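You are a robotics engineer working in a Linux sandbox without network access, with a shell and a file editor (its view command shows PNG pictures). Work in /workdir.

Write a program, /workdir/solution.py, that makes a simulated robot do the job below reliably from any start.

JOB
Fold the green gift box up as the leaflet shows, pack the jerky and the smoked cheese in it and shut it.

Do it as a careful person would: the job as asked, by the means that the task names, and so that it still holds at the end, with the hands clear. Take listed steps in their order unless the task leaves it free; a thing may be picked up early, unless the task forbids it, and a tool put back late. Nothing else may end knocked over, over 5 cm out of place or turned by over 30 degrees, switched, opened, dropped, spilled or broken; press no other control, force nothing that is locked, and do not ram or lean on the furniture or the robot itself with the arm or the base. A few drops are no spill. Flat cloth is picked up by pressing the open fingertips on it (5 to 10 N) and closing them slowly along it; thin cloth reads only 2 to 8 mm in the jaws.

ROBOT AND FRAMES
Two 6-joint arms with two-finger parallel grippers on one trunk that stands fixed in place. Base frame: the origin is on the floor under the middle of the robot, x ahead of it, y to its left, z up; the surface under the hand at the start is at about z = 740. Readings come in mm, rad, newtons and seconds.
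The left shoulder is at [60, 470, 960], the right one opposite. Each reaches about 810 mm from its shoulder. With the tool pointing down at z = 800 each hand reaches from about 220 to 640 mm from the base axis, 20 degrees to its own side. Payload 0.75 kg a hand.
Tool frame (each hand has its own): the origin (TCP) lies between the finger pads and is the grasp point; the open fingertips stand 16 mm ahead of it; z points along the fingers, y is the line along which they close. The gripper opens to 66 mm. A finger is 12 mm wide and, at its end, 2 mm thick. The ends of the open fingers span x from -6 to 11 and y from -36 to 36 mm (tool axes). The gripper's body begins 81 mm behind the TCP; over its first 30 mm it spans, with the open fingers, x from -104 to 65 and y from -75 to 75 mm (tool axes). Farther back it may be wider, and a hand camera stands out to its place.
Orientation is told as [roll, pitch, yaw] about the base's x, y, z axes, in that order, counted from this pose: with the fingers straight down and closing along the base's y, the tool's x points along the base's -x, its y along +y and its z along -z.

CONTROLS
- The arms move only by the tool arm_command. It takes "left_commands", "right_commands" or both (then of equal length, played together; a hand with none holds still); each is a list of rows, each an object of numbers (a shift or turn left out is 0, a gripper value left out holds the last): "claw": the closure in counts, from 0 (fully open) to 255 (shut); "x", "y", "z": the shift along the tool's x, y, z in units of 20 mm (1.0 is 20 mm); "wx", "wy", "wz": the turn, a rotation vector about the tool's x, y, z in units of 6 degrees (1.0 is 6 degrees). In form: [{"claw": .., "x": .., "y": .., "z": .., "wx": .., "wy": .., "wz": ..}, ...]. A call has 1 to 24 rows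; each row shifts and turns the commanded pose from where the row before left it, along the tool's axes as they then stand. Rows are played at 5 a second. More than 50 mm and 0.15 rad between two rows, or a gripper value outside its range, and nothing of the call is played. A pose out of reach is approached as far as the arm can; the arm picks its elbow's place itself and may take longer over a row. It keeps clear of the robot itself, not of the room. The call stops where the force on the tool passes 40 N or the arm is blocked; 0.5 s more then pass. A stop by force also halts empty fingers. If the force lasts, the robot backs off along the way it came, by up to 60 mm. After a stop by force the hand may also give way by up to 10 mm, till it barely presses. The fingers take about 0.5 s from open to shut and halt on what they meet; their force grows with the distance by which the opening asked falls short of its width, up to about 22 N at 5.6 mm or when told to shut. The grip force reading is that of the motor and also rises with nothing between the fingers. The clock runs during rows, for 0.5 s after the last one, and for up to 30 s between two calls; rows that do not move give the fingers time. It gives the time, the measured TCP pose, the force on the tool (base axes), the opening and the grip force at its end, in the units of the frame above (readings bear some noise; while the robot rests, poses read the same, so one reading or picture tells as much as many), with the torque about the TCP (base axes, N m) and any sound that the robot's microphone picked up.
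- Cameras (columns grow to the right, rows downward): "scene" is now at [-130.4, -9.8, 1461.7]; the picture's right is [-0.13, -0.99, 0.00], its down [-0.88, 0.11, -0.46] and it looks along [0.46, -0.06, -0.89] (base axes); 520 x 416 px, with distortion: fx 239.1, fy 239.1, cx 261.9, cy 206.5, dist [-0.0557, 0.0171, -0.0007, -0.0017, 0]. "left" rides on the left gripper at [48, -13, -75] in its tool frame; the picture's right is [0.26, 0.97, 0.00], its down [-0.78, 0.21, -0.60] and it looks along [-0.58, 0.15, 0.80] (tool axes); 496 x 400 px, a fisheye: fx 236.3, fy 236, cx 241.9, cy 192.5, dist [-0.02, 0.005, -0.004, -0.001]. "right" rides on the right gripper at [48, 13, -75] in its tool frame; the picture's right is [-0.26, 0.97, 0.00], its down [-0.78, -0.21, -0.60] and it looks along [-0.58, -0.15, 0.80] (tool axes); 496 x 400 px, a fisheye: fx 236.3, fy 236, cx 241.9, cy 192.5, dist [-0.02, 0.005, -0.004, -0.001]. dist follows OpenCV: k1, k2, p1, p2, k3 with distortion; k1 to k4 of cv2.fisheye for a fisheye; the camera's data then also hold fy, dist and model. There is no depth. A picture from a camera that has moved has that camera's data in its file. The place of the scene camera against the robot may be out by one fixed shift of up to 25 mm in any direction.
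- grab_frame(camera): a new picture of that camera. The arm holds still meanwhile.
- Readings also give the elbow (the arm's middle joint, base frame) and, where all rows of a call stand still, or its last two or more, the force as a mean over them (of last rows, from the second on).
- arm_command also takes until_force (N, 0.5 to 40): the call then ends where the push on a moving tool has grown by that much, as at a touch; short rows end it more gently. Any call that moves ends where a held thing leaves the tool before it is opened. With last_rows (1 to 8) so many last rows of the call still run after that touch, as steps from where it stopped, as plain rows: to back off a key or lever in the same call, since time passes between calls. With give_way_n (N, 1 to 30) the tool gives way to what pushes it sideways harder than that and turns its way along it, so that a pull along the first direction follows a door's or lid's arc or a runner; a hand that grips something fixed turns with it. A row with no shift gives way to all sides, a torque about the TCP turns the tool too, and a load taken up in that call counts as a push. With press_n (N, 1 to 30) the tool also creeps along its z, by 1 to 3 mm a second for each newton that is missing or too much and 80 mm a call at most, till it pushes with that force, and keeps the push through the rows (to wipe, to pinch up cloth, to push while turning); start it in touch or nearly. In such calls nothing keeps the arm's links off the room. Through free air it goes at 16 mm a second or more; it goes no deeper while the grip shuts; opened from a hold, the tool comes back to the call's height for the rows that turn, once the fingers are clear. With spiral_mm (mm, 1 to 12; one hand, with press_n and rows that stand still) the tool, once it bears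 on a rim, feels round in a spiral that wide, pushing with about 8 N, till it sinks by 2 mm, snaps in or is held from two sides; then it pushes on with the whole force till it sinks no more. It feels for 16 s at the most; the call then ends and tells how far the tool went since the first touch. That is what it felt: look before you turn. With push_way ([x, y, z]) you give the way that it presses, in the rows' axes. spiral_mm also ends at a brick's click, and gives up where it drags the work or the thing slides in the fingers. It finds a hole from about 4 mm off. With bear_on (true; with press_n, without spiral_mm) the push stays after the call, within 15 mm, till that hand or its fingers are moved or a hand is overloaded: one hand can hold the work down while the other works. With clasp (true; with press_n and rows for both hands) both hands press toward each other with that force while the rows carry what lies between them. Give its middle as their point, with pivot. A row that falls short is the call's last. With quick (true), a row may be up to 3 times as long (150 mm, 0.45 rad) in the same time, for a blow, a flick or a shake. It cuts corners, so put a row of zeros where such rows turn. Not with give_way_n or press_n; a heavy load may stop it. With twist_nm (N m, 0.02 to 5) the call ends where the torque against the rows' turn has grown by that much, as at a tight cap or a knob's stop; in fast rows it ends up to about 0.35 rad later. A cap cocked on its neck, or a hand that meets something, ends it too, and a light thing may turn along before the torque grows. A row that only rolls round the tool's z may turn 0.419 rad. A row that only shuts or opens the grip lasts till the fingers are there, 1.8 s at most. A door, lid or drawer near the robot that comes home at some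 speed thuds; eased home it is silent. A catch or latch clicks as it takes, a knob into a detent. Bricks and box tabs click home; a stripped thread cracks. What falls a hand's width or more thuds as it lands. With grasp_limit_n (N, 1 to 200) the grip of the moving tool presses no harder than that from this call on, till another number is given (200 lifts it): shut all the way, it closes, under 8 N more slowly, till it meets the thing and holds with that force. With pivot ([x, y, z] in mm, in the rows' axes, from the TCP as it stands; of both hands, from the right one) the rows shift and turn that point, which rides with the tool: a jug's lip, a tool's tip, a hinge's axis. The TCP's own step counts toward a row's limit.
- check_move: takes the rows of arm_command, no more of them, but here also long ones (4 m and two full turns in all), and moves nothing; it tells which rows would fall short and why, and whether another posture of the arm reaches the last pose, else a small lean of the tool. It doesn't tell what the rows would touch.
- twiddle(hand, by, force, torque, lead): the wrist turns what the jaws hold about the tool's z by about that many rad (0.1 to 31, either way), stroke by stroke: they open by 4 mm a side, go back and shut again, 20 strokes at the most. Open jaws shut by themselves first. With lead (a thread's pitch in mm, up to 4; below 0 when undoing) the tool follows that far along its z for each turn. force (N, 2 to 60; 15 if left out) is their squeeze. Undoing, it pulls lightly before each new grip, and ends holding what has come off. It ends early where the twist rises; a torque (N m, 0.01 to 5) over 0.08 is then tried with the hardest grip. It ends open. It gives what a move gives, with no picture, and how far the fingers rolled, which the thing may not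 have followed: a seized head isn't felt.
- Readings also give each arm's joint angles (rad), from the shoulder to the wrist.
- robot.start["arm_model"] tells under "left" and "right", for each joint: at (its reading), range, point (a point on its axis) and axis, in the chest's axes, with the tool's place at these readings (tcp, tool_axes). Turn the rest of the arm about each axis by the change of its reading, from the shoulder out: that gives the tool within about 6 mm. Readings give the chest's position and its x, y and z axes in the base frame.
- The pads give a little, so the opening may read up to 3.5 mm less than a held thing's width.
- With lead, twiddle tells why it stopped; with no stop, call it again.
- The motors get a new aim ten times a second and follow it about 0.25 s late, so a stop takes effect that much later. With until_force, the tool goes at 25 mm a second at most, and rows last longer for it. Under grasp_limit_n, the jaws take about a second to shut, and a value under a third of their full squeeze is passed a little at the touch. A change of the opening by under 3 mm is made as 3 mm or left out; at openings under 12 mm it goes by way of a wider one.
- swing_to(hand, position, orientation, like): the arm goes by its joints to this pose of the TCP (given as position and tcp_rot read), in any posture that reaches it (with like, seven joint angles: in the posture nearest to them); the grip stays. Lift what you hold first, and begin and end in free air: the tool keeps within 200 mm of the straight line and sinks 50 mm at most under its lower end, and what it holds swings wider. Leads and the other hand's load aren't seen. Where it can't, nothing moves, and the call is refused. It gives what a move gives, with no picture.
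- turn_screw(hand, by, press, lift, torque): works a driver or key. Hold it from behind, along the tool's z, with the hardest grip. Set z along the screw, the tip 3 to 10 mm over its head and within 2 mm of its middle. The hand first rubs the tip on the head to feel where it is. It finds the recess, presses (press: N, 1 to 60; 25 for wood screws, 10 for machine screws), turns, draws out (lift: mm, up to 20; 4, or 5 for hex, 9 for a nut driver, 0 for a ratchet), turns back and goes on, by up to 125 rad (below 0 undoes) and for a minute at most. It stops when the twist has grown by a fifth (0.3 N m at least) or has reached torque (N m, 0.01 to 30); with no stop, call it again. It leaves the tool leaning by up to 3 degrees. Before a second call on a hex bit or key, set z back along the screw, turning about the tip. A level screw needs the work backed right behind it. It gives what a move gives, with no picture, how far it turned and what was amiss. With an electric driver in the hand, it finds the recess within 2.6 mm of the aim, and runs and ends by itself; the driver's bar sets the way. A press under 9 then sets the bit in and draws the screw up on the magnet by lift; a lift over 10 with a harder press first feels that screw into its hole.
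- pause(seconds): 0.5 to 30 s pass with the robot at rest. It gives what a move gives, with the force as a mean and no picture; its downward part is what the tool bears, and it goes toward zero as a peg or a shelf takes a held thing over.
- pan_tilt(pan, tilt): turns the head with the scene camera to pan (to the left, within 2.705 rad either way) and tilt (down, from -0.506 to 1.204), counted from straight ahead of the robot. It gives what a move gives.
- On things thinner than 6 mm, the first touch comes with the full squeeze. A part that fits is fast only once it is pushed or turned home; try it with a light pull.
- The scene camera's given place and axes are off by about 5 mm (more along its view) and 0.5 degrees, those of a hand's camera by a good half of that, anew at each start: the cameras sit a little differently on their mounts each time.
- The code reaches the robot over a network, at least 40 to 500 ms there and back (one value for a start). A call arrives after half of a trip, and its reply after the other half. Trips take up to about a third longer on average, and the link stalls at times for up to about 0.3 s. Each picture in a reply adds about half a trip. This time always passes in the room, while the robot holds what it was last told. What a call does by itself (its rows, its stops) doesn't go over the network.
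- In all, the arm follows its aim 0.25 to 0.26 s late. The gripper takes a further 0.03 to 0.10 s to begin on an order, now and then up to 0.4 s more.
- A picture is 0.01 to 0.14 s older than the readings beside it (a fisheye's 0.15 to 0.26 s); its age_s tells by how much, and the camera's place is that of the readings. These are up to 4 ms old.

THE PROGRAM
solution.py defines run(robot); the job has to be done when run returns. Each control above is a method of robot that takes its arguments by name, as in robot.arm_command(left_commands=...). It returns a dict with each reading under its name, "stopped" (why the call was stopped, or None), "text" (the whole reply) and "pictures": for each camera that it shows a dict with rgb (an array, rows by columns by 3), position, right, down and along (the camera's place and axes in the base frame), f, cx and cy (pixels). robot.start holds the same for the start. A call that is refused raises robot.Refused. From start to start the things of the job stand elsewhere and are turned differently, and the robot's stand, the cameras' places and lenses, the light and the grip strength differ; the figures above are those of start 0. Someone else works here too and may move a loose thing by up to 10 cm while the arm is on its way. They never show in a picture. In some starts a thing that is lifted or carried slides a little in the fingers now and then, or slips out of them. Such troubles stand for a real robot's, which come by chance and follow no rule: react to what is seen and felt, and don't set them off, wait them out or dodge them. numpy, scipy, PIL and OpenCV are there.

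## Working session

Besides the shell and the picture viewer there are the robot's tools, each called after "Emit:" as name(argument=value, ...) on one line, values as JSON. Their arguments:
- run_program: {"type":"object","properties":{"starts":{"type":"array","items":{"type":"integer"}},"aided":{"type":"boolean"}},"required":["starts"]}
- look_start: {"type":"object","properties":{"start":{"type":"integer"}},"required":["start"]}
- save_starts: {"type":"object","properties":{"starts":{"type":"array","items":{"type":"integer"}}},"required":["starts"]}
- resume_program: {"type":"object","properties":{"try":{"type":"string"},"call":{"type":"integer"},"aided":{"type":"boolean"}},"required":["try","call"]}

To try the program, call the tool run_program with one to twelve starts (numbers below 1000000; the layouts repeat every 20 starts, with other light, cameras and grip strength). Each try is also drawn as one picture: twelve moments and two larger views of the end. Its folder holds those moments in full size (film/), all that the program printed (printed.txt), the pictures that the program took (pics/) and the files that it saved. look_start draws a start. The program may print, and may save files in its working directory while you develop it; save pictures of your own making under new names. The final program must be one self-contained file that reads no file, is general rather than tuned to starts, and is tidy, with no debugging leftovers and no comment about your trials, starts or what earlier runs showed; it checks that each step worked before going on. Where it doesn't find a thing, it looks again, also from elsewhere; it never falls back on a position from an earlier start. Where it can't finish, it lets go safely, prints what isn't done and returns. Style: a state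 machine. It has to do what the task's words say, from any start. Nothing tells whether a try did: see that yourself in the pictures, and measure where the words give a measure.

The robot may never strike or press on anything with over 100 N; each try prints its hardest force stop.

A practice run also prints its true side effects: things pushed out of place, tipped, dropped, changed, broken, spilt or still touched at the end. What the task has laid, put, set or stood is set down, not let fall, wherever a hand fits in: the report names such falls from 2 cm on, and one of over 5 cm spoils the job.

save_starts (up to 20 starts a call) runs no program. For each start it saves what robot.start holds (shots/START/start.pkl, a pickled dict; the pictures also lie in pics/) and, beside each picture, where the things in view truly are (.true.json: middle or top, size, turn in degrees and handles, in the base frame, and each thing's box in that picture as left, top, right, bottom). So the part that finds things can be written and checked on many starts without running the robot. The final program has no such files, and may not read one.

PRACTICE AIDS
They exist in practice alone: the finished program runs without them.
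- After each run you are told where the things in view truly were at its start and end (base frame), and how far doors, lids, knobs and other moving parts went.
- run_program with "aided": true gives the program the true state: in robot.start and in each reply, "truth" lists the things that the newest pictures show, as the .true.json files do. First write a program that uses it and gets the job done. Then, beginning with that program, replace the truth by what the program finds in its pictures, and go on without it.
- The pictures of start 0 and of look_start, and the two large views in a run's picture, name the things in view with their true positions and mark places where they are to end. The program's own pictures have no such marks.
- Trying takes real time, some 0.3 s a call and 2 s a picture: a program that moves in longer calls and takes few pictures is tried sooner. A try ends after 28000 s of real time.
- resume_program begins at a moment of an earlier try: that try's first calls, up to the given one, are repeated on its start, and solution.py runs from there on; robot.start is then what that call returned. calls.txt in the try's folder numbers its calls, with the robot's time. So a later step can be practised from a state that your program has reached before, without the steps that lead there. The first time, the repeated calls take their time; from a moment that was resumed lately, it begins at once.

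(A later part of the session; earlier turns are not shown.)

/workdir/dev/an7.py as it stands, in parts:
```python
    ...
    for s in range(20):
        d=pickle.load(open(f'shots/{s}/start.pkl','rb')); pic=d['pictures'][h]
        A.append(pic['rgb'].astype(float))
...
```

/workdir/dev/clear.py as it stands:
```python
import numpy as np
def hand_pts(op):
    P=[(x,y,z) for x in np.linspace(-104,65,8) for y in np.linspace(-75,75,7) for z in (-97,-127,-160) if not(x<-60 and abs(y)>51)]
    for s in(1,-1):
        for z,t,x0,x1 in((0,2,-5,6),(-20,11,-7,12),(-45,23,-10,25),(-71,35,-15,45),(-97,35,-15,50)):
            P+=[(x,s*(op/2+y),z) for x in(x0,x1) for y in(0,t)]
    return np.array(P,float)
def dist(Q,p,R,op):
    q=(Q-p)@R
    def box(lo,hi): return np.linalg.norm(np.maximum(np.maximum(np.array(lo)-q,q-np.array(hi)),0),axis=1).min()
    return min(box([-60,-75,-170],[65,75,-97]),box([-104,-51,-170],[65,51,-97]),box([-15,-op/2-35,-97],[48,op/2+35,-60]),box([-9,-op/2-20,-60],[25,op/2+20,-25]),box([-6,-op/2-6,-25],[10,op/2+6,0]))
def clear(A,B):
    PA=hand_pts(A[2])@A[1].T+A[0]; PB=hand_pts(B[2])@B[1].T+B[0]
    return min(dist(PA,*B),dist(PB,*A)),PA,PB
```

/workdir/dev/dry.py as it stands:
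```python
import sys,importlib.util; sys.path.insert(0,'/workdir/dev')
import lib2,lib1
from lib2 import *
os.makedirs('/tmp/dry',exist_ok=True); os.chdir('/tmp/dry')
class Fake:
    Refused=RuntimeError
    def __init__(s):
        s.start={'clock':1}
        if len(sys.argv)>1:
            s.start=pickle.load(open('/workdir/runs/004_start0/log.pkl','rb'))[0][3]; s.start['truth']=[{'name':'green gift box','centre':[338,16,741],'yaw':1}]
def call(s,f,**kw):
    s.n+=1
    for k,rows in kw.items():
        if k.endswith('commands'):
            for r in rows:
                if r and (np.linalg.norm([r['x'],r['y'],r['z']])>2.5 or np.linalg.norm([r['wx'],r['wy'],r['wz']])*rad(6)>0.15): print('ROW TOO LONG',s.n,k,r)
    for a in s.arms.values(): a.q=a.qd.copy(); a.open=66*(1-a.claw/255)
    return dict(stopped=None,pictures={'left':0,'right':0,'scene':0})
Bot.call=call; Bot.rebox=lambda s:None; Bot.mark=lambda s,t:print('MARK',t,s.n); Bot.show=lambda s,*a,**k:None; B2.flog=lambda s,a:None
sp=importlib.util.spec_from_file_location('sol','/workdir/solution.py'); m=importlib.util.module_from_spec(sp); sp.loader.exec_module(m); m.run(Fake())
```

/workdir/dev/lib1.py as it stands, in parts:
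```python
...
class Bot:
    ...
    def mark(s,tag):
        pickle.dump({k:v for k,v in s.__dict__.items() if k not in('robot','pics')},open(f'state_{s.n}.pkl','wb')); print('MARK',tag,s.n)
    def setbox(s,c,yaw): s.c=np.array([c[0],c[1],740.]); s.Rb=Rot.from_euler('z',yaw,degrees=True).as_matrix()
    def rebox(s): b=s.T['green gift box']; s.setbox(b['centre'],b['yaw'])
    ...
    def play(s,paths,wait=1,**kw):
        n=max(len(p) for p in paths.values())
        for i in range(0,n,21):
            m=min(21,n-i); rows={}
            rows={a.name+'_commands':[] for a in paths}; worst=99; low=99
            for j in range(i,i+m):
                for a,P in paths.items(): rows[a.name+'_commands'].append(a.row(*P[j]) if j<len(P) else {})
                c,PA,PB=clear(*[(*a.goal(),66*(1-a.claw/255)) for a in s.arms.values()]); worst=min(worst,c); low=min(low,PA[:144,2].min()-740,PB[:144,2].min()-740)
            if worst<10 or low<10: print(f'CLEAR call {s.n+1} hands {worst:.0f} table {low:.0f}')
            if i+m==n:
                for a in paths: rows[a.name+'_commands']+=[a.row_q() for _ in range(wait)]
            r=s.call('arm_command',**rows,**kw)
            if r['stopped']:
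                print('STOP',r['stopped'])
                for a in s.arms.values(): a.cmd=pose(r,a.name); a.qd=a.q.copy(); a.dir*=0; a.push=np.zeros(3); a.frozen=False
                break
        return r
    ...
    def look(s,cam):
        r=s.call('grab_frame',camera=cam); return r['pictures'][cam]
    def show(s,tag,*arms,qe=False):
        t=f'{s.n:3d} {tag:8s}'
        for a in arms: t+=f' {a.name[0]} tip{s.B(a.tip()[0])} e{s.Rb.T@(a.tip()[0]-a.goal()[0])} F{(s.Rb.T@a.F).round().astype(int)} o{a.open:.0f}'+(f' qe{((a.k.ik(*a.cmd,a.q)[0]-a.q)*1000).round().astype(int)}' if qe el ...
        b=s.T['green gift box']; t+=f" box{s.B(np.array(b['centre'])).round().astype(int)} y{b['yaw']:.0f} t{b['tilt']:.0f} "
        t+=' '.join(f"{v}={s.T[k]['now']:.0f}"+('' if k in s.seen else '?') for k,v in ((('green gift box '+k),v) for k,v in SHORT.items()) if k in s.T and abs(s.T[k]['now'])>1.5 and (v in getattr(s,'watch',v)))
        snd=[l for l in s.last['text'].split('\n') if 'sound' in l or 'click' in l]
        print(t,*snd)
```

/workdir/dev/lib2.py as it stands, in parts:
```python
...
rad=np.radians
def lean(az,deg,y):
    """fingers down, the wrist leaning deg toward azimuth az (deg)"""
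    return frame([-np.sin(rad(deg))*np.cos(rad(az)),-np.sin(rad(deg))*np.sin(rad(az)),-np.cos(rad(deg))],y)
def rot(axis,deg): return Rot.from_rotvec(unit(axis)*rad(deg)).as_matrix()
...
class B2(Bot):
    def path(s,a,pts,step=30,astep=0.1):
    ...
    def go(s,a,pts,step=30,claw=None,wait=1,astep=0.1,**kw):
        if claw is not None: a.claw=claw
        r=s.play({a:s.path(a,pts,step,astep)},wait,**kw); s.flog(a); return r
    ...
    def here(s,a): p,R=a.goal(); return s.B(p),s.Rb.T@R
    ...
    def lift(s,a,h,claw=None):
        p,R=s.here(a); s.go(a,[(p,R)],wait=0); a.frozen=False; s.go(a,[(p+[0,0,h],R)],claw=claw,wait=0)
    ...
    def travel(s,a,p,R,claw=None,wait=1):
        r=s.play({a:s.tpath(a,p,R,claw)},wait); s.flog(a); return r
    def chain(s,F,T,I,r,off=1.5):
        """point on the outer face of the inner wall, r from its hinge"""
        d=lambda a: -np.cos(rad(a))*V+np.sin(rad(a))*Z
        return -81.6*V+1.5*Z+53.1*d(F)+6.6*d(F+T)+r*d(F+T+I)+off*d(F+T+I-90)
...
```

View /workdir/v.png

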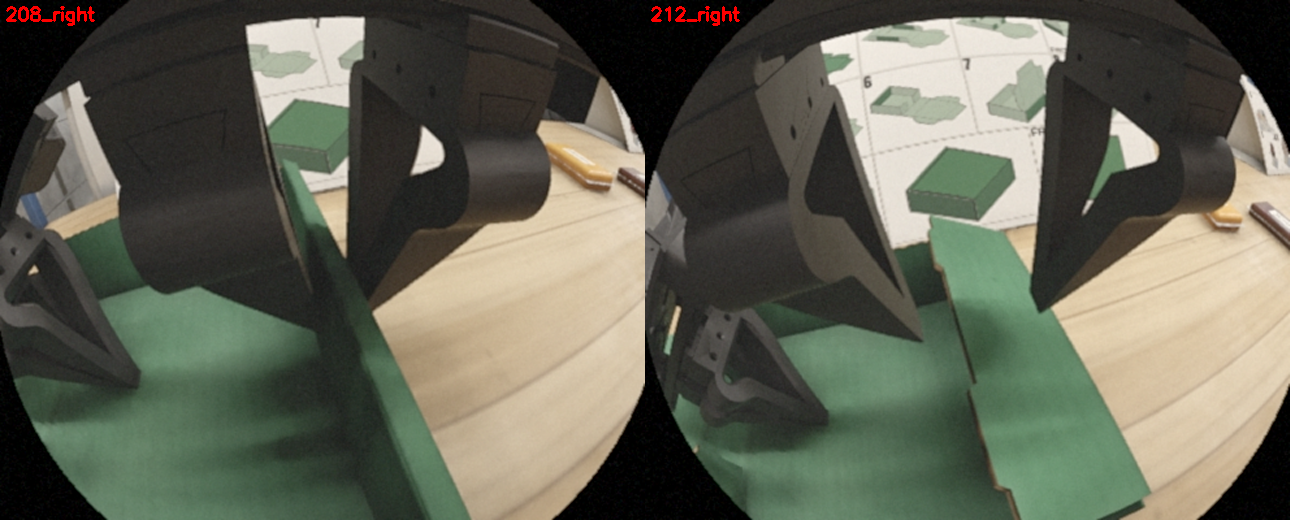

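```bash
cd /workdir; echo "033_start0 158" > dev/resume.txt
cat >> dev/lib2.py <<'EOF'
    def C(s,u,v,z,ln,g,f=0*Z,pitch=0):
        O=lean(-90,ln,V); O=rot(O[:,1],-pitch)@O; return (np.array([u,v,z])+g/2*O[:,1],O,f,255*(1-g/66))
    def curl(s,a,u,r=40):
        C=lambda v,z,ln,g,f=0,pt=0: s.C(u,v,z,ln,g,f*V,pt)
        P=[C(-165,30,30,66),C(-155,5,44,66),C(-132,8,44,66,1),C(-112,28,45,66,2),C(-96,42,46,66,2),C(-87.5,46,46,66,3)]
        s.go(a,P,step=10); s.show('raise',a); P=[]
        for F,T,I,ln,pt in [(85,3,80,44,0),(85,5,100,36,0),(85,10,120,28,4),(86,30,125,20,8),(87,50,118,10,12),(88,55,118,2,15)]:
            y=lean(-90,ln,V)[:,1]; A=s.chain(F,T,I,r); n=-np.sin(rad(F))*V-np.cos(rad(F))*Z
            g=(1.5-(A+81.6*V-1.5*Z)@n)/(-y@n); o=A-g*y; P.append(C(o[1],o[2],ln,g,2,pt))
        s.go(a,P,step=6); s.show('over',a)
EOF
cat > solution.py <<'EOF'
import sys; sys.path.insert(0,'/workdir/dev')
from lib2 import *
def run(robot):
    b=B2(robot,pickle.load(open('/workdir/dev/cal0.pkl','rb'))); L,R=b.L,b.R; b.watch='Ls Rs LFe RFe F T I'.split(); b.rebox()
    b.curl(R,0); b.mark('curled')
    def W(z,g,f=0,v=-78.3): C=b.C(0,v-g/2,z,0,g,-f*Z,15); return C
    b.go(R,[W(25,0)],wait=4,grasp_limit_n=200); b.show('squeeze',R)
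    b.go(R,[W(25,0,12)],wait=4); b.show('push',R)
    b.go(R,[W(25,0,20)],wait=8); b.show('push',R)
    b.go(R,[W(25,0,0),W(25,16),W(14,16)],wait=2); b.show('deep',R)
    b.go(R,[W(14,0)],wait=4); b.show('squeeze',R)
    b.go(R,[W(14,0,20)],wait=8); b.show('push',R)
    b.go(R,[W(14,0,0),W(14,18),W(48,18)],wait=2); b.show('high',R)
    b.go(R,[W(48,0)],wait=4); b.show('squeeze',R)
    b.go(R,[W(44,0,22)],wait=8); b.show('push',R)
    b.go(R,[W(44,0,0),W(35,14)],wait=2); b.show('loose',R); b.mark('loose')
    print(b.last['text'])
EOF
python3 dev/dry.py 2>&1 | tail -3
```

```text
    if e>8: raise RuntimeError(f'UNREACH {s.name} {p} {e}')
            ^^^^^^^^^^^^^^^^^^^^^^^^^^^^^^^^^^^^^^^^^^^^^^^
RuntimeError: UNREACH right [343.   91.7 765. ] 30.681451490659594
```

Emit:
resume_program(try="033_start0", call=158, aided=true)

```text
start 0: the program crashed; ended at 351 s after 2 calls; force stops 0; side effects: jerky box is still touched; jerky box front is still touched; jerky box inner is still touched; picture: runs/034_start0/film.png
truly, at the start (base frame, mm): green gift box middle [338.0, 16.0, 741.0], turned 1.0 degrees; jerky middle [381.0, -315.0, 750.0], turned 174.0 degrees; green gift box inside top [338.0, 17.0, 743.0], turned 1.0 degrees; smoked cheese middle [466.0, -228.0, 751.0], turned 161.0 degrees; green gift box left side middle [224.0, 14.0, 741.0], turned to -0.0 degrees (shut 90.0, open 0.0); green gift box back wall middle [336.0, 124.0, 741.0], turned to -0.0 degrees (shut 90.0, open 0.0); green gift box left back ear middle [223.0, 122.0, 741.0], turned to 0.0 degrees (shut 90.0, open 0.0); green gift box front wall middle [339.0, -93.0, 741.0], turned to -0.0 degrees (shut 90.0, open 0.0); green gift box left front ear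 middle [226.0, -93.0, 741.0], turned to -0.0 degrees (shut 90.0, open 0.0); condenser middle [408.0, -513.0, 748.0], turned -90.0 degrees; green gift box wall top middle [340.0, -122.0, 741.0], turned to -0.0 degrees (shut 90.0, open 0.0); breaker points middle [333.0, -513.0, 748.0], turned -90.0 degrees; green gift box right side middle [451.0, 17.0, 741.0], turned to -0.0 degrees (shut 90.0, open 0.0); green gift box inner wall middle [340.0, -152.0, 741.0], turned to -0.0 degrees (shut 90.0, open 0.0); green gift box right back ear middle [449.0, 125.0, 741.0], turned to 0.0 degrees (shut 90.0, open 0.0); green gift box right front ear middle [452.0, -90.0, 741.0], turned to -0.0 degrees (shut 90.0, open 0.0)
truly, at the end (base frame, mm): green gift box middle [343.0, 171.0, 741.0], turned 0.0 degrees; jerky middle [381.0, -315.0, 750.0], turned 174.0 degrees; green gift box inside top [343.0, 172.0, 743.0], turned 0.0 degrees; smoked cheese middle [466.0, -228.0, 751.0], turned 161.0 degrees; green gift box wall top middle [343.0, 91.0, 798.0], turned to 31.6 degrees (shut 90.0, open 0.0); green gift box inner wall middle [343.0, 103.0, 776.0], turned to 125.0 degrees (shut 90.0, open 0.0); green gift box front wall middle [343.0, 89.0, 768.0], turned to 90.4 degrees (shut 90.0, open 0.0); green gift box left front ear middle [285.0, 92.0, 770.0], turned to 89.9 degrees (shut 90.0, open 0.0); green gift box right front ear middle [402.0, 93.0, 770.0], turned to 90.0 degrees (shut 90.0, open 0.0); green gift box right back ear middle [401.0, 252.0, 770.0], turned to 85.0 degrees (shut 90.0, open 0.0); green gift box right side middle [431.0, 171.0, 768.0], turned to 86.8 degrees (shut 90.0, open 0.0); green gift box back wall middle [342.0, 279.0, 741.0], turned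 to 0.0 degrees (shut 90.0, open 0.0); green gift box left back ear middle [284.0, 251.0, 770.0], turned to 86.0 degrees (shut 90.0, open 0.0); green gift box left side middle [255.0, 170.0, 768.0], turned to 86.5 degrees (shut 90.0, open 0.0); green gift box lid middle [342.0, 382.0, 741.0], turned to -0.0 degrees (shut 90.0, open 0.0); green gift box right lid wing middle [444.0, 386.0, 742.0], turned to 0.0 degrees (shut 90.0, open 0.0)
truly, parts that move: green gift box left side turns from 90 (shut) to 0 (open) degrees: -0 at the start, -0 to 86.5 on the way, 86.5 at the end; green gift box back wall turns from 90 (shut) to 0 (open) degrees: -0 at the start, -0 to 0.2 on the way, 0 at the end; green gift box left back ear turns from 90 (shut) to 0 (open) degrees: 0 at the start, 0 to 86 on the way, 86 at the end; green gift box front wall turns from 90 (shut) to 0 (open) degrees: -0 at the start, -0.8 to 90.4 on the way, 90.4 at the end; green gift box left front ear turns from 90 (shut) to 0 (open) degrees: -0 at the start, -0 to 89.9 on the way, 89.9 at the end; green gift box wall top turns from 90 (shut) to 0 (open) degrees: -0 at the start, -1.3 to 31.6 on the way, 31.6 at the end; green gift box right side turns from 90 (shut) to 0 (open) degrees: -0 at the start, -0 to 88.5 on the way, 86.8 at the end; green gift box inner wall turns from 90 (shut) to 0 (open) degrees: -0 at the start, -0 to 127.8 on the way, 125 at the end
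159 raise    r tip[ -1.3 -65.9  66. ] e[-1.3 -1.4 -3.7] F[ -6 -14   1] o66 box[0 0 1] y0 t0 Ls=85 Rs=87 LFe=88 RFe=88 F=76 I=72
160 over     r tip[  0.4 -70.4  35.4] e[ 0.4  6.7 16.3] F[ -5 -17  12] o17 box[0 1 1] y0 t0 Ls=86 Rs=87 LFe=90 RFe=90 F=90 T=31 I=125
MARK curled 160
Traceback (most recent call last):
  File "solution.py", line 7, in run
    b.go(R,[W(25,0)],wait=4,grasp_limit_n=200); b.show('squeeze',R)
    ~~~~^^^^^^^^^^^^^^^^^^^^^^^^^^^^^^^^^^^^^^
  File "/workdir/dev/lib2.py", line 20, in go
    r=s.play({a:s.path(a,pts,step,astep)},wait,**kw); s.flog(a); return r
  File "/workdir/dev/lib1.py", line 75, in play
    for a,P in paths.items(): rows[a.name+'_commands'].append(a.row(*P[j]) if j<len(P) else {})
                                                              ~~~~~^^^^^^^
  File "/workdir/dev/lib1.py", line 24, in row
    if e>8: raise RuntimeError(f'UNREACH {s.name} {p} {e}')
            ^^^^^^^^^^^^^^^^^^^^^^^^^^^^^^^^^^^^^^^^^^^^^^^
RuntimeError: UNREACH right [343.   91.7 765. ] 30.681451490659594
```

```bash
cd /workdir; cut -c1-170 runs/034*/printed.txt | head -14
```

```text
159 raise    r tip[ -1.3 -65.9  66. ] e[-1.3 -1.4 -3.7] F[ -6 -14   1] o66 box[0 0 1] y0 t0 Ls=85 Rs=87 LFe=88 RFe=88 F=76 I=72
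160 over     r tip[  0.4 -70.4  35.4] e[ 0.4  6.7 16.3] F[ -5 -17  12] o17 box[0 1 1] y0 t0 Ls=86 Rs=87 LFe=90 RFe=90 F=90 T=31 I=125
MARK curled 160
Traceback (most recent call last):
  File "solution.py", line 7, in run
    b.go(R,[W(25,0)],wait=4,grasp_limit_n=200); b.show('squeeze',R)
    ~~~~^^^^^^^^^^^^^^^^^^^^^^^^^^^^^^^^^^^^^^
  File "/workdir/dev/lib2.py", line 20, in go
    r=s.play({a:s.path(a,pts,step,astep)},wait,**kw); s.flog(a); return r
  File "/workdir/dev/lib1.py", line 75, in play
```

```bash
cd /workdir
ls shots/0 shots/0/pics; python3 - <<'EOF'
import json,glob,numpy as np,cv2,pickle,sys
sys.path.insert(0,'dev'); from cam import *
ims=[]
for s in range(20):
    st=pickle.load(open(f'shots/{s}/start.pkl','rb')); pic=st['pictures']['scene']
    im=top(pic,150,750,-750,650,res=3.5)[:,:,::-1].copy()
    def px(x,y): return int((650-y)/3.5),int((750-x)/3.5)
    cv2.rectangle(im,px(345+140,120+331),px(345-140,120-194),(255,0,0),1)
    cv2.rectangle(im,px(345+30,120-194),px(345-30,120-275),(0,0,255),1)
    cv2.putText(im,str(s),(3,15),0,.6,(0,0,255),2); ims.append(im)
cv2.imwrite('v.png',np.vstack([np.hstack(ims[i:i+4]) for i in range(0,20,4)]))
EOF
```

```text
shots/0:
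pics
start.pkl

shots/0/pics:
000_left.json
000_left.png
000_left.true.json
000_right.json
000_right.png
000_right.true.json
000_scene.json
000_scene.png
000_scene.true.json
```

View /workdir/v.png

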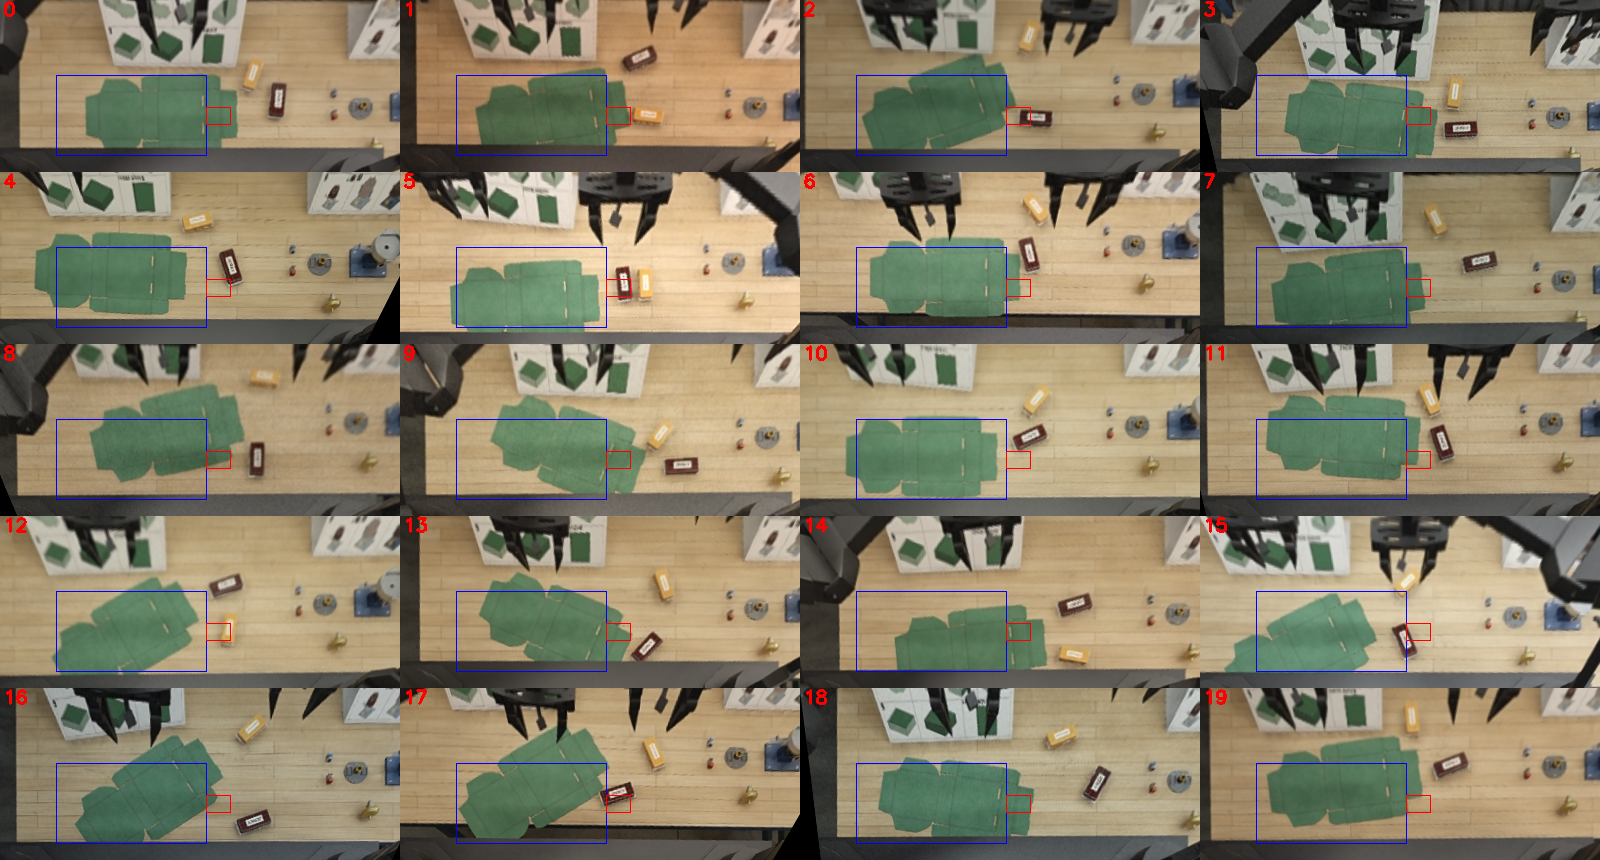

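```bash
cd /workdir
cat > solution.py <<'EOF'
import sys; sys.path.insert(0,'/workdir/dev')
from lib2 import *
def run(robot):
    b=B2(robot,pickle.load(open('/workdir/dev/cal0.pkl','rb'))); L,R=b.L,b.R; b.watch='Ls Rs LFe RFe F T I'.split(); b.rebox()
    b.go(R,[b.C(0,-230,50,30,66)])
    p,O=b.here(L); b.go(L,[(p,O,-14*Z-5*V),(p-58*V,O,-14*Z-6*V),(p-58*V,O,-20*Z)],step=12); b.show('slid',L); b.setbox(b.c-58*V,0); b.rebox(); b.show('slid',L); b.mark('slid')
    b.curl(R,0); b.mark('curled')
    def W(z,g,f=0,v=-78.3): C=b.C(0,v-g/2,z,0,g,-f*Z,10); return C
    b.go(R,[W(25,0)],wait=4,grasp_limit_n=200); b.show('squeeze',R)
    b.go(R,[W(25,0,12)],wait=4); b.show('push',R)
    b.go(R,[W(25,0,20)],wait=8); b.show('push',R)
    b.go(R,[W(25,0,0),W(25,16),W(14,16)],wait=2); b.show('deep',R)
    b.go(R,[W(14,0)],wait=4); b.show('squeeze',R)
    b.go(R,[W(14,0,20)],wait=8); b.show('push',R)
    b.go(R,[W(14,0,0),W(14,18),W(48,18)],wait=2); b.show('high',R)
    b.go(R,[W(48,0)],wait=4); b.show('squeeze',R)
    b.go(R,[W(44,0,22)],wait=8); b.show('push',R)
    b.go(R,[W(44,0,0),W(35,14)],wait=2); b.show('loose',R); b.mark('loose')
    print(b.last['text'])
EOF
sed -i 's/(87,50,118,10,12),(88,55,118,2,15)\]/(87,50,118,10,10),(88,55,118,2,10)]/' dev/lib2.py
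python3 dev/dry.py 2>&1 | tail -5
```

```text
right_elbow: [198.0, -231.0, 1092.0]
right joints allow a turn about the tool's z of: [2.094, -4.014]
chest position: [-0.6, -0.1, 960.0]
chest axes: [[1.0, 0.0, 0.0004], [0.0, 1.0, 0.0002], [-0.0004, -0.0002, 1.0]]
head pan, tilt: [-0.127, 1.087]
```

Emit:
resume_program(try="033_start0", call=158, aided=true)

```text
start 0: the program ran to its end; ended at 381 s after 14 calls; force stops 0; side effects: jerky box is still touched; jerky box front is still touched; jerky box inner is still touched; picture: runs/035_start0/film.png
truly, at the start (base frame, mm): green gift box middle [338.0, 16.0, 741.0], turned 1.0 degrees; jerky middle [381.0, -315.0, 750.0], turned 174.0 degrees; green gift box inside top [338.0, 17.0, 743.0], turned 1.0 degrees; smoked cheese middle [466.0, -228.0, 751.0], turned 161.0 degrees; green gift box left side middle [224.0, 14.0, 741.0], turned to -0.0 degrees (shut 90.0, open 0.0); green gift box back wall middle [336.0, 124.0, 741.0], turned to -0.0 degrees (shut 90.0, open 0.0); green gift box left back ear middle [223.0, 122.0, 741.0], turned to 0.0 degrees (shut 90.0, open 0.0); green gift box front wall middle [339.0, -93.0, 741.0], turned to -0.0 degrees (shut 90.0, open 0.0); green gift box left front ear middle [226.0, -93.0, 741.0], turned to -0.0 degrees (shut 90.0, open 0.0); condenser middle [408.0, -513.0, 748.0], turned -90.0 degrees; green gift box wall top middle [340.0, -122.0, 741.0], turned to -0.0 degrees (shut 90.0, open 0.0); breaker points middle [333.0, -513.0, 748.0], turned -90.0 degrees; green gift box right side middle [451.0, 17.0, 741.0], turned to -0.0 degrees (shut 90.0, open 0.0); green gift box inner wall middle [340.0, -152.0, 741.0], turned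 to -0.0 degrees (shut 90.0, open 0.0); green gift box right back ear middle [449.0, 125.0, 741.0], turned to 0.0 degrees (shut 90.0, open 0.0); green gift box right front ear middle [452.0, -90.0, 741.0], turned to -0.0 degrees (shut 90.0, open 0.0)
truly, at the end (base frame, mm): green gift box middle [340.0, 113.0, 741.0], turned 0.0 degrees; jerky middle [381.0, -315.0, 750.0], turned 174.0 degrees; green gift box inside top [340.0, 115.0, 743.0], turned 0.0 degrees; smoked cheese middle [466.0, -228.0, 751.0], turned 161.0 degrees; green gift box wall top middle [340.0, 34.0, 797.0], turned to 49.5 degrees (shut 90.0, open 0.0); green gift box inner wall middle [340.0, 43.0, 774.0], turned to 115.6 degrees (shut 90.0, open 0.0); green gift box front wall middle [340.0, 32.0, 768.0], turned to 89.6 degrees (shut 90.0, open 0.0); green gift box left front ear middle [282.0, 35.0, 769.0], turned to 89.6 degrees (shut 90.0, open 0.0); green gift box right front ear middle [398.0, 35.0, 769.0], turned to 89.6 degrees (shut 90.0, open 0.0); green gift box right back ear middle [398.0, 194.0, 769.0], turned to 84.9 degrees (shut 90.0, open 0.0); green gift box right side middle [427.0, 114.0, 768.0], turned to 88.2 degrees (shut 90.0, open 0.0); green gift box back wall middle [340.0, 222.0, 742.0], turned to 0.0 degrees (shut 90.0, open 0.0); green gift box left back ear middle [282.0, 194.0, 769.0], turned to 85.8 degrees (shut 90.0, open 0.0); green gift box left side middle [252.0, 113.0, 768.0], turned to 87.8 degrees (shut 90.0, open 0.0); green gift box lid middle [340.0, 325.0, 742.0], turned to -0.0 degrees (shut 90.0, open 0.0); green gift box right lid wing middle [442.0, 328.0, 742.0], turned to 0.0 degrees (shut 90.0, open 0.0)
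truly, parts that move: green gift box left side turns from 90 (shut) to 0 (open) degrees: -0 at the start, -0 to 88.1 on the way, 87.8 at the end; green gift box back wall turns from 90 (shut) to 0 (open) degrees: -0 at the start, -0 to -0 on the way, 0 at the end; green gift box left back ear turns from 90 (shut) to 0 (open) degrees: 0 at the start, 0 to 86 on the way, 85.8 at the end; green gift box front wall turns from 90 (shut) to 0 (open) degrees: -0 at the start, -0 to 90.5 on the way, 89.6 at the end; green gift box left front ear turns from 90 (shut) to 0 (open) degrees: -0 at the start, -0 to 90 on the way, 89.6 at the end; green gift box wall top turns from 90 (shut) to 0 (open) degrees: -0 at the start, -0 to 60.4 on the way, 49.5 at the end; green gift box right side turns from 90 (shut) to 0 (open) degrees: -0 at the start, -0 to 88.2 on the way, 88.2 at the end; green gift box inner wall turns from 90 (shut) to 0 (open) degrees: -0 at the start, -0 to 124 on the way, 115.6 at the end
e=84 F=16 I=72
MARK slid 160
161 raise    r tip[ -2.7 -66.8  66.8] e[-2.7 -2.2 -3. ] F[ -6 -12   2] o66 box[0 0 1] y0 t0 Ls=84 Rs=87 LFe=88 RFe=88 F=76 I=72
162 over     r tip[  0.4 -70.6  32.1] e[ 0.4  6.5 13.1] F[ -7 -17  11] o19 box[0 0 1] y0 t0 Ls=86 Rs=87 LFe=90 RFe=90 F=90 T=31 I=124
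MARK curled 162
163 squeeze  r tip[  0.6 -73.3  31.9] e[0.6 5.  6.9] F[-4 -9  5] o14 box[0 0 1] y0 t0 Ls=87 Rs=87 LFe=90 RFe=90 F=90 T=41 I=124
164 push     r tip[  0.7 -76.1  29.4] e[0.7 2.2 4.4] F[-1 -4 15] o8 box[1 0 1] y0 t0 Ls=88 Rs=88 LFe=90 RFe=90 F=90 T=57 I=122
165 push     r tip[  0.4 -75.9  28.5] e[0.4 2.4 3.5] F[ 5 10 23] o8 box[1 0 1] y0 t0 Ls=88 Rs=88 LFe=90 RFe=90 F=90 T=60 I=119
166 deep     r tip[ -0.6 -73.3  18.7] e[-0.6  5.   4.7] F[2 4 5] o17 box[1 0 1] y0 t0 Ls=88 Rs=88 LFe=90 RFe=90 F=90 T=51 I=118
167 squeeze  r tip[ -0.7 -76.4  17.1] e[-0.7  1.9  3.1] F[-2 -4  5] o8 box[1 0 1] y0 t0 Ls=88 Rs=88 LFe=90 RFe=90 F=90 T=59 I=121
168 push     r tip[ -0.8 -76.2  16.9] e[-0.8  2.1  2.9] F[ 2  3 24] o8 box[1 0 1] y0 t0 Ls=88 Rs=88 LFe=90 RFe=90 F=90 T=60 I=119
169 high     r tip[ -4.8 -74.6  49.5] e[-4.8  3.7  1.5] F[ 0  2 -5] o20 box[ 1 -1  1] y0 t0 Ls=88 Rs=88 LFe=89 RFe=89 F=87 T=41 I=98
170 squeeze  r tip[ -4.6 -76.2  49.5] e[-4.6  2.1  1.5] F[3 8 0] o9 box[ 1 -1  1] y0 t0 Ls=88 Rs=88 LFe=90 RFe=90 F=90 T=44 I=124
171 push     r tip[ -4.6 -76.4  47.9] e[-4.6  1.9  3.9] F[ 0  1 28] o8 box[ 1 -1  1] y0 t0 Ls=88 Rs=88 LFe=90 RFe=90 F=90 T=57 I=121
172 loose    r tip[ -3.3 -74.8  39.8] e[-3.3  3.5  4.8] F[0 1 8] o14 box[ 1 -1  1] y0 t0 Ls=88 Rs=88 LFe=90 RFe=90 F=90 T=50 I=116
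MARK loose 172
clock: 381.1
left_position: [344.4, 134.4, 754.9]
left_tcp_rot: [-0.56, -0.03, -0.091]
left_ft_force: [-4.6, 2.0, 22.1]
left_mean force: [-3.76, 2.56, 21.82]
left_wrist_torque: [-0.11, 0.12, -0.04]
left_opening: 0.0
left_grip_force: 8.9
left_joint angles: [0.67, 0.572, 0.0, 2.019, 1.182, 0.485, -0.485]
left_elbow: [225.9, 338.0, 1180.1]
right_position: [331.1, 41.8, 796.5]
right_tcp_rot: [0.003, -0.208, 0.059]
right_ft_force: [1.8, 3.9, 7.4]
right_mean force: [0.0, 1.39, 7.82]
right_wrist_torque: [-0.08, 0.13, 0.04]
right_opening: 13.7
right_grip_force: 3.2
right_joint angles: [1.147, 0.927, 0.0, 0.984, -0.199, 1.138, 1.161]
right_elbow: [174.1, -219.1, 1092.2]
right joints allow a turn about the tool's z of: [1.745, -4.189]
chest position: [-0.5, -0.2, 959.9]
chest axes: [[1.0, 0.0, 0.0004], [0.0, 1.0, 0.0001], [-0.0004, -0.0001, 1.0]]
head pan, tilt: [-0.127, 1.087]
```

```bash
cd /workdir; cut -c1-170 runs/035*/printed.txt | head -12
```

```text
160 slid     l tip[  6.6 -38.1   3.1] e[-4.4 -2.1  0.1] F[-3  3 23] o0 box[ -4 -56   1] y0 t0 Ls=86 Rs=88 LFe=84 RFe=84 F=16 I=72
160 slid     l tip[10.6 17.9  3.1] e[-4.4 -2.1  0.1] F[-3  3 23] o0 box[0 0 1] y0 t0 Ls=86 Rs=88 LFe=84 RFe=84 F=16 I=72
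MARK slid 160
161 raise    r tip[ -2.7 -66.8  66.8] e[-2.7 -2.2 -3. ] F[ -6 -12   2] o66 box[0 0 1] y0 t0 Ls=84 Rs=87 LFe=88 RFe=88 F=76 I=72
162 over     r tip[  0.4 -70.6  32.1] e[ 0.4  6.5 13.1] F[ -7 -17  11] o19 box[0 0 1] y0 t0 Ls=86 Rs=87 LFe=90 RFe=90 F=90 T=31 I=124
MARK curled 162
163 squeeze  r tip[  0.6 -73.3  31.9] e[0.6 5.  6.9] F[-4 -9  5] o14 box[0 0 1] y0 t0 Ls=87 Rs=87 LFe=90 RFe=90 F=90 T=41 I=124
164 push     r tip[  0.7 -76.1  29.4] e[0.7 2.2 4.4] F[-1 -4 15] o8 box[1 0 1] y0 t0 Ls=88 Rs=88 LFe=90 RFe=90 F=90 T=57 I=122
165 push     r tip[  0.4 -75.9  28.5] e[0.4 2.4 3.5] F[ 5 10 23] o8 box[1 0 1] y0 t0 Ls=88 Rs=88 LFe=90 RFe=90 F=90 T=60 I=119
166 deep     r tip[ -0.6 -73.3  18.7] e[-0.6  5.   4.7] F[2 4 5] o17 box[1 0 1] y0 t0 Ls=88 Rs=88 LFe=90 RFe=90 F=90 T=51 I=118
167 squeeze  r tip[ -0.7 -76.4  17.1] e[-0.7  1.9  3.1] F[-2 -4  5] o8 box[1 0 1] y0 t0 Ls=88 Rs=88 LFe=90 RFe=90 F=90 T=59 I=121
168 push     r tip[ -0.8 -76.2  16.9] e[-0.8  2.1  2.9] F[ 2  3 24] o8 box[1 0 1] y0 t0 Ls=88 Rs=88 LFe=90 RFe=90 F=90 T=60 I=119
```

```bash
cd /workdir; echo "035_start0 172" > dev/resume.txt
cat > solution.py <<'EOF'
import sys; sys.path.insert(0,'/workdir/dev')
from lib2 import *
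def run(robot):
    b=B2(robot,pickle.load(open('/workdir/dev/cal0.pkl','rb'))); L,R=b.L,b.R; b.watch='Ls Rs LFe RFe F T I'.split(); b.rebox()
    def W(u,z,g,f=0,v=-78.3): C=b.C(u,v-g/2,z,0,g,-f*Z,6); return C
    b.go(R,[W(0,35,24),W(62,30,24),W(62,30,12)],step=15,wait=3); b.show('far',R); b.rebox()
    O=lean(170,24,U); b.lift(L,75); b.travel(L,[-70,-20,85],O); b.go(L,[([-70,-77,72],O)]); b.show('above',L,R); b.mark('above')
    b.go(L,[([-70,-77,60],O)],step=4); b.show('touch',L,R); L.frozen=True
    for f,z in((8,59),(15,58),(21,57),(27,56)):
        b.go(L,[([-70,-76.5,z],O,-f*Z)],wait=3); b.show('press',L,R)
    b.go(R,[W(62,30,0)],wait=4); b.show('squeeze',L,R); b.go(R,[W(62,30,12)],wait=4); b.show('loose',L,R)
    b.look('left')
    b.lift(L,30); b.show('off',L,R); b.go(R,[W(62,30,40)],wait=3); b.show('open',R); b.mark('open')
EOF
python3 dev/dry.py 2>&1 | tail -15
```

```text
CLEAR call 176 hands 0 table 99
MARK above 177
MARK open 188
```

```bash
cd /workdir; sed -i 's/b.travel(L,\[-70,-20,85\],O); b.go(L,\[(\[-70,-77,72\],O)\])/b.travel(L,[-65,50,90],O); b.go(L,[([-70,-77,72],O)])/' solution.py; sed -i 's/if worst<10 or low<10/if worst<25 or low<10/' dev/lib1.py; python3 dev/dry.py 2>&1 | tail -15
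```

```text
CLEAR call 175 hands 13 table 69
CLEAR call 176 hands 0 table 99
CLEAR call 177 hands 18 table 99
MARK above 177
CLEAR call 178 hands 20 table 99
CLEAR call 179 hands 21 table 99
CLEAR call 180 hands 21 table 99
CLEAR call 181 hands 21 table 99
CLEAR call 182 hands 21 table 99
CLEAR call 183 hands 21 table 99
CLEAR call 184 hands 21 table 99
CLEAR call 186 hands 21 table 99
CLEAR call 187 hands 21 table 99
CLEAR call 188 hands 21 table 99
MARK open 188
```

```bash
cd /workdir; sed -i 's/b.lift(L,75); b.travel(L,\[-65,50,90\],O)/b.lift(L,10); b.go(L,[([-20,70,90],b.here(L)[1])]); b.travel(L,[-65,70,90],O)/' solution.py; python3 dev/dry.py 2>&1 | head -5
```

```text
CLEAR call 173 hands 13 table 44
CLEAR call 174 hands 13 table 44
CLEAR call 175 hands 13 table 54
CLEAR call 177 hands 5 table 99
CLEAR call 178 hands 19 table 99
```

```bash
cd /workdir; sed -i 's/O=lean(170,24,U)/O=lean(170,24,-U)/' solution.py; python3 dev/dry.py 2>&1 | head -8
```

```text
CLEAR call 173 hands 13 table 44
CLEAR call 174 hands 13 table 44
CLEAR call 175 hands 13 table 54
CLEAR call 177 hands 10 table 99
CLEAR call 178 hands 7 table 99
CLEAR call 179 hands 18 table 99
MARK above 179
CLEAR call 180 hands 20 table 99
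```

```bash
cd /workdir; cat > solution.py <<'EOF'
import sys; sys.path.insert(0,'/workdir/dev')
from lib2 import *
def run(robot):
    b=B2(robot,pickle.load(open('/workdir/dev/cal0.pkl','rb'))); L,R=b.L,b.R; b.watch='Ls Rs LFe RFe F T I'.split(); b.rebox()
    def W(u,z,g,f=0,v=-78.3): C=b.C(u,v-g/2,z,0,g,-f*Z,6); return C
    b.go(R,[W(0,35,24),W(62,30,24),W(62,30,12)],step=15,wait=3); b.show('far',R); b.rebox()
    O=lean(170,24,-U); b.lift(L,10); b.go(L,[([-20,100,90],b.here(L)[1])]); b.travel(L,[-80,90,90],O); b.go(L,[([-80,-70,78],O),([-70,-77,72],O)]); b.show('above',L,R); b.mark('above')
    b.go(L,[([-70,-77,60],O)],step=4); b.show('touch',L,R); L.frozen=True
    for f,z in((8,59),(15,58),(21,57),(27,56)):
        b.go(L,[([-70,-76.5,z],O,-f*Z)],wait=3); b.show('press',L,R)
    b.go(R,[W(62,30,0)],wait=4); b.show('squeeze',L,R); b.go(R,[W(62,30,12)],wait=4); b.show('loose',L,R)
    b.look('left')
    b.lift(L,30); b.show('off',L,R); b.go(R,[W(62,30,40)],wait=3); b.show('open',R); b.mark('open')
EOF
python3 dev/dry.py 2>&1 | head -8
```

```text
CLEAR call 173 hands 13 table 44
CLEAR call 174 hands 13 table 44
CLEAR call 175 hands 13 table 54
CLEAR call 177 hands 18 table 99
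CLEAR call 178 hands 19 table 99
CLEAR call 179 hands 20 table 99
MARK above 179
CLEAR call 180 hands 20 table 99
```

Emit:
resume_program(try="035_start0", call=172, aided=true)

```text
start 0: the program ran to its end; ended at 415 s after 18 calls; force stops 0; side effects: jerky box inner is still touched; picture: runs/036_start0/film.png
truly, at the start (base frame, mm): green gift box middle [338.0, 16.0, 741.0], turned 1.0 degrees; jerky middle [381.0, -315.0, 750.0], turned 174.0 degrees; green gift box inside top [338.0, 17.0, 743.0], turned 1.0 degrees; smoked cheese middle [466.0, -228.0, 751.0], turned 161.0 degrees; green gift box left side middle [224.0, 14.0, 741.0], turned to -0.0 degrees (shut 90.0, open 0.0); green gift box back wall middle [336.0, 124.0, 741.0], turned to -0.0 degrees (shut 90.0, open 0.0); green gift box left back ear middle [223.0, 122.0, 741.0], turned to 0.0 degrees (shut 90.0, open 0.0); green gift box front wall middle [339.0, -93.0, 741.0], turned to -0.0 degrees (shut 90.0, open 0.0); green gift box left front ear middle [226.0, -93.0, 741.0], turned to -0.0 degrees (shut 90.0, open 0.0); condenser middle [408.0, -513.0, 748.0], turned -90.0 degrees; green gift box wall top middle [340.0, -122.0, 741.0], turned to -0.0 degrees (shut 90.0, open 0.0); breaker points middle [333.0, -513.0, 748.0], turned -90.0 degrees; green gift box right side middle [451.0, 17.0, 741.0], turned to -0.0 degrees (shut 90.0, open 0.0); green gift box inner wall middle [340.0, -152.0, 741.0], turned to -0.0 degrees (shut 90.0, open 0.0); green gift box right back ear middle [449.0, 125.0, 741.0], turned to 0.0 degrees (shut 90.0, open 0.0); green gift box right front ear middle [452.0, -90.0, 741.0], turned to -0.0 degrees (shut 90.0, open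 0.0)
truly, at the end (base frame, mm): green gift box middle [348.0, 112.0, 742.0], turned 2.0 degrees; jerky middle [381.0, -315.0, 750.0], turned 174.0 degrees; green gift box inside top [348.0, 114.0, 743.0], turned 2.0 degrees; smoked cheese middle [466.0, -228.0, 751.0], turned 161.0 degrees; green gift box wall top middle [351.0, 30.0, 797.0], turned to 48.6 degrees (shut 90.0, open 0.0); green gift box inner wall middle [350.0, 50.0, 780.0], turned to 91.6 degrees (shut 90.0, open 0.0); green gift box front wall middle [351.0, 29.0, 768.0], turned to 86.1 degrees (shut 90.0, open 0.0); green gift box right side middle [435.0, 115.0, 768.0], turned to 88.4 degrees (shut 90.0, open 0.0); green gift box left front ear middle [293.0, 32.0, 769.0], turned to 89.2 degrees (shut 90.0, open 0.0); green gift box left side middle [261.0, 109.0, 768.0], turned to 88.2 degrees (shut 90.0, open 0.0); green gift box right back ear middle [403.0, 195.0, 769.0], turned to 84.8 degrees (shut 90.0, open 0.0); green gift box left back ear middle [287.0, 190.0, 769.0], turned to 85.8 degrees (shut 90.0, open 0.0); gift box leaflet middle [598.0, 36.0, 873.0], turned -91.0 degrees; green gift box back wall middle [344.0, 220.0, 742.0], turned to -0.0 degrees (shut 90.0, open 0.0); green gift box lid middle [340.0, 323.0, 741.0], turned to 0.0 degrees (shut 90.0, open 0.0); green gift box right lid wing middle [442.0, 330.0, 742.0], turned to 0.0 degrees (shut 90.0, open 0.0)
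truly, parts that move: green gift box left side turns from 90 (shut) to 0 (open) degrees: -0 at the start, -0 to 88.3 on the way, 88.2 at the end; green gift box back wall turns from 90 (shut) to 0 (open) degrees: -0 at the start, -0.1 to 0.3 on the way, -0 at the end; green gift box left back ear turns from 90 (shut) to 0 (open) degrees: 0 at the start, 0 to 86 on the way, 85.8 at the end; green gift box front wall turns from 90 (shut) to 0 (open) degrees: -0 at the start, -0 to 90.5 on the way, 86.1 at the end; green gift box left front ear turns from 90 (shut) to 0 (open) degrees: -0 at the start, -0 to 90 on the way, 89.2 at the end; green gift box wall top turns from 90 (shut) to 0 (open) degrees: -0 at the start, -0 to 70.9 on the way, 48.6 at the end; green gift box right side turns from 90 (shut) to 0 (open) degrees: -0 at the start, -0 to 88.5 on the way, 88.4 at the end; green gift box inner wall turns from 90 (shut) to 0 (open) degrees: -0 at the start, -0 to 124 on the way, 91.6 at the end
e tool; the commanded pose is now the measured one
173 far      r tip[ 46.7 -73.2  28.9] e[0. 0. 0.] F[-16 -20   4] o13 box[1 1 2] y0 t0 Ls=88 Rs=88 LFe=90 RFe=90 F=90 T=50 I=121
CLEAR call 174 hands 5 table 44
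CLEAR call 175 hands 5 table 54
CLEAR call 177 hands 15 table 99
CLEAR call 178 hands 10 table 99
CLEAR call 179 hands 6 table 99
179 above    l tip[-66.9 -78.   77.2] e[ 3.1 -1.   5.2] F[-3  9  1] o0 r tip[ 46.3 -74.   29.7] e[0.6 0.1 0.8] F[-5 -6  1] o13 box[0 0 2] y1 t0 Ls=88 Rs=88 LFe=90 RFe=90 F=90 T=50 I=121
MARK above 179
CLEAR call 180 hands 6 table 99
180 touch    l tip[-67.6 -76.6  63.9] e[2.4 0.4 3.9] F[-2  2  3] o0 r tip[ 46.3 -73.9  29.7] e[0.6 0.2 0.8] F[-4 -5  1] o13 box[0 0 2] y1 t0 Ls=88 Rs=88 LFe=90 RFe=90 F=90 T=50 I=121
CLEAR call 181 hands 7 table 99
181 press    l tip[-67.6 -75.3  60.4] e[2.4 1.2 1.4] F[-1  2  7] o0 r tip[ 46.3 -73.9  29.7] e[0.6 0.3 0.8] F[-3 -5  0] o12 box[0 0 2] y1 t0 Ls=88 Rs=88 LFe=90 RFe=90 F=90 T=52 I=120
CLEAR call 182 hands 7 table 99
182 press    l tip[-67.1 -75.5  59.9] e[2.9 1.  1.9] F[-1 -2 16] o0 r tip[ 46.5 -74.   29.6] e[0.8 0.2 0.7] F[-3 -5  0] o12 box[0 0 2] y1 t0 Ls=88 Rs=88 LFe=90 RFe=90 F=90 T=56 I=116
CLEAR call 183 hands 7 table 99
183 press    l tip[-67.2 -75.4  59.7] e[2.8 1.1 2.7] F[-2  0 18] o0 r tip[ 46.5 -74.1  29.6] e[0.8 0.  0.7] F[-3 -5  0] o12 box[0 0 2] y1 t0 Ls=88 Rs=88 LFe=90 RFe=90 F=90 T=61 I=112
CLEAR call 184 hands 7 table 99
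184 press    l tip[-67.2 -75.3  59.6] e[2.8 1.2 3.6] F[ 0 -1 18] o0 r tip[ 46.4 -74.1  29.6] e[0.8 0.1 0.7] F[-2 -4  0] o12 box[0 0 2] y1 t0 Ls=88 Rs=88 LFe=90 RFe=90 F=90 T=62 I=111
CLEAR call 185 hands 21 table 99
185 squeeze  l tip[-65.1 -73.6  59. ] e[4.9 2.9 3. ] F[-1  0 19] o0 r tip[ 48.8 -70.6  30.2] e[-13.2   7.7   0.2] F[-11 -13  -2] o9 box[0 3 2] y3 t0 Ls=88 Rs=88 LFe=90 RFe=90 F=90 T=65 I=115
CLEAR call 186 hands 21 table 99
186 loose    l tip[-64.7 -73.8  58.4] e[5.3 2.7 2.4] F[ 0  0 17] o0 r tip[ 57.  -70.8  33.3] e[-5.   7.5  3.3] F[ -8 -10  -1] o12 box[1 3 2] y2 t0 Ls=88 Rs=88 LFe=90 RFe=90 F=90 T=71 I=103
CLEAR call 188 hands 21 table 99
CLEAR call 189 hands 23 table 99
189 off      l tip[-61.6 -83.  104.5] e[ 8.4 -6.5 18.5] F[ 0  1 -5] o0 r tip[ 63.5 -74.1  34.8] e[1.5 4.2 4.8] F[-6 -8  0] o13 box[ 7 -1  2] y2 t0 Ls=88 Rs=88 LFe=90 RFe=90? F=89 T=64 I=107
CLEAR call 190 hands 23 table 99
190 open     r tip[ 63.9 -73.4  36.4] e[1.9 4.9 6.4] F[ -6 -10  -1] o40 box[ 7 -2  2] y2 t0 Ls=88 Rs=88 LFe=89 RFe=90? F=86 T=49 I=92
MARK open 190
```

```bash
cd /workdir; cut -c1-230 runs/036*/printed.txt | grep -v CLEAR | head -8;  python3 dev/mont.py - -1: 1 1.5
```

```text
STOP stopped in row 10 (right hand): the held thing left the tool; the commanded pose is now the measured one
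173 far      r tip[ 46.7 -73.2  28.9] e[0. 0. 0.] F[-16 -20   4] o13 box[1 1 2] y0 t0 Ls=88 Rs=88 LFe=90 RFe=90 F=90 T=50 I=121
179 above    l tip[-66.9 -78.   77.2] e[ 3.1 -1.   5.2] F[-3  9  1] o0 r tip[ 46.3 -74.   29.7] e[0.6 0.1 0.8] F[-5 -6  1] o13 box[0 0 2] y1 t0 Ls=88 Rs=88 LFe=90 RFe=90 F=90 T=50 I=121
MARK above 179
180 touch    l tip[-67.6 -76.6  63.9] e[2.4 0.4 3.9] F[-2  2  3] o0 r tip[ 46.3 -73.9  29.7] e[0.6 0.2 0.8] F[-4 -5  1] o13 box[0 0 2] y1 t0 Ls=88 Rs=88 LFe=90 RFe=90 F=90 T=50 I=121
181 press    l tip[-67.6 -75.3  60.4] e[2.4 1.2 1.4] F[-1  2  7] o0 r tip[ 46.3 -73.9  29.7] e[0.6 0.3 0.8] F[-3 -5  0] o12 box[0 0 2] y1 t0 Ls=88 Rs=88 LFe=90 RFe=90 F=90 T=52 I=120
182 press    l tip[-67.1 -75.5  59.9] e[2.9 1.  1.9] F[-1 -2 16] o0 r tip[ 46.5 -74.   29.6] e[0.8 0.2 0.7] F[-3 -5  0] o12 box[0 0 2] y1 t0 Ls=88 Rs=88 LFe=90 RFe=90 F=90 T=56 I=116
183 press    l tip[-67.2 -75.4  59.7] e[2.8 1.1 2.7] F[-2  0 18] o0 r tip[ 46.5 -74.1  29.6] e[0.8 0.  0.7] F[-3 -5  0] o12 box[0 0 2] y1 t0 Ls=88 Rs=88 LFe=90 RFe=90 F=90 T=61 I=112
```

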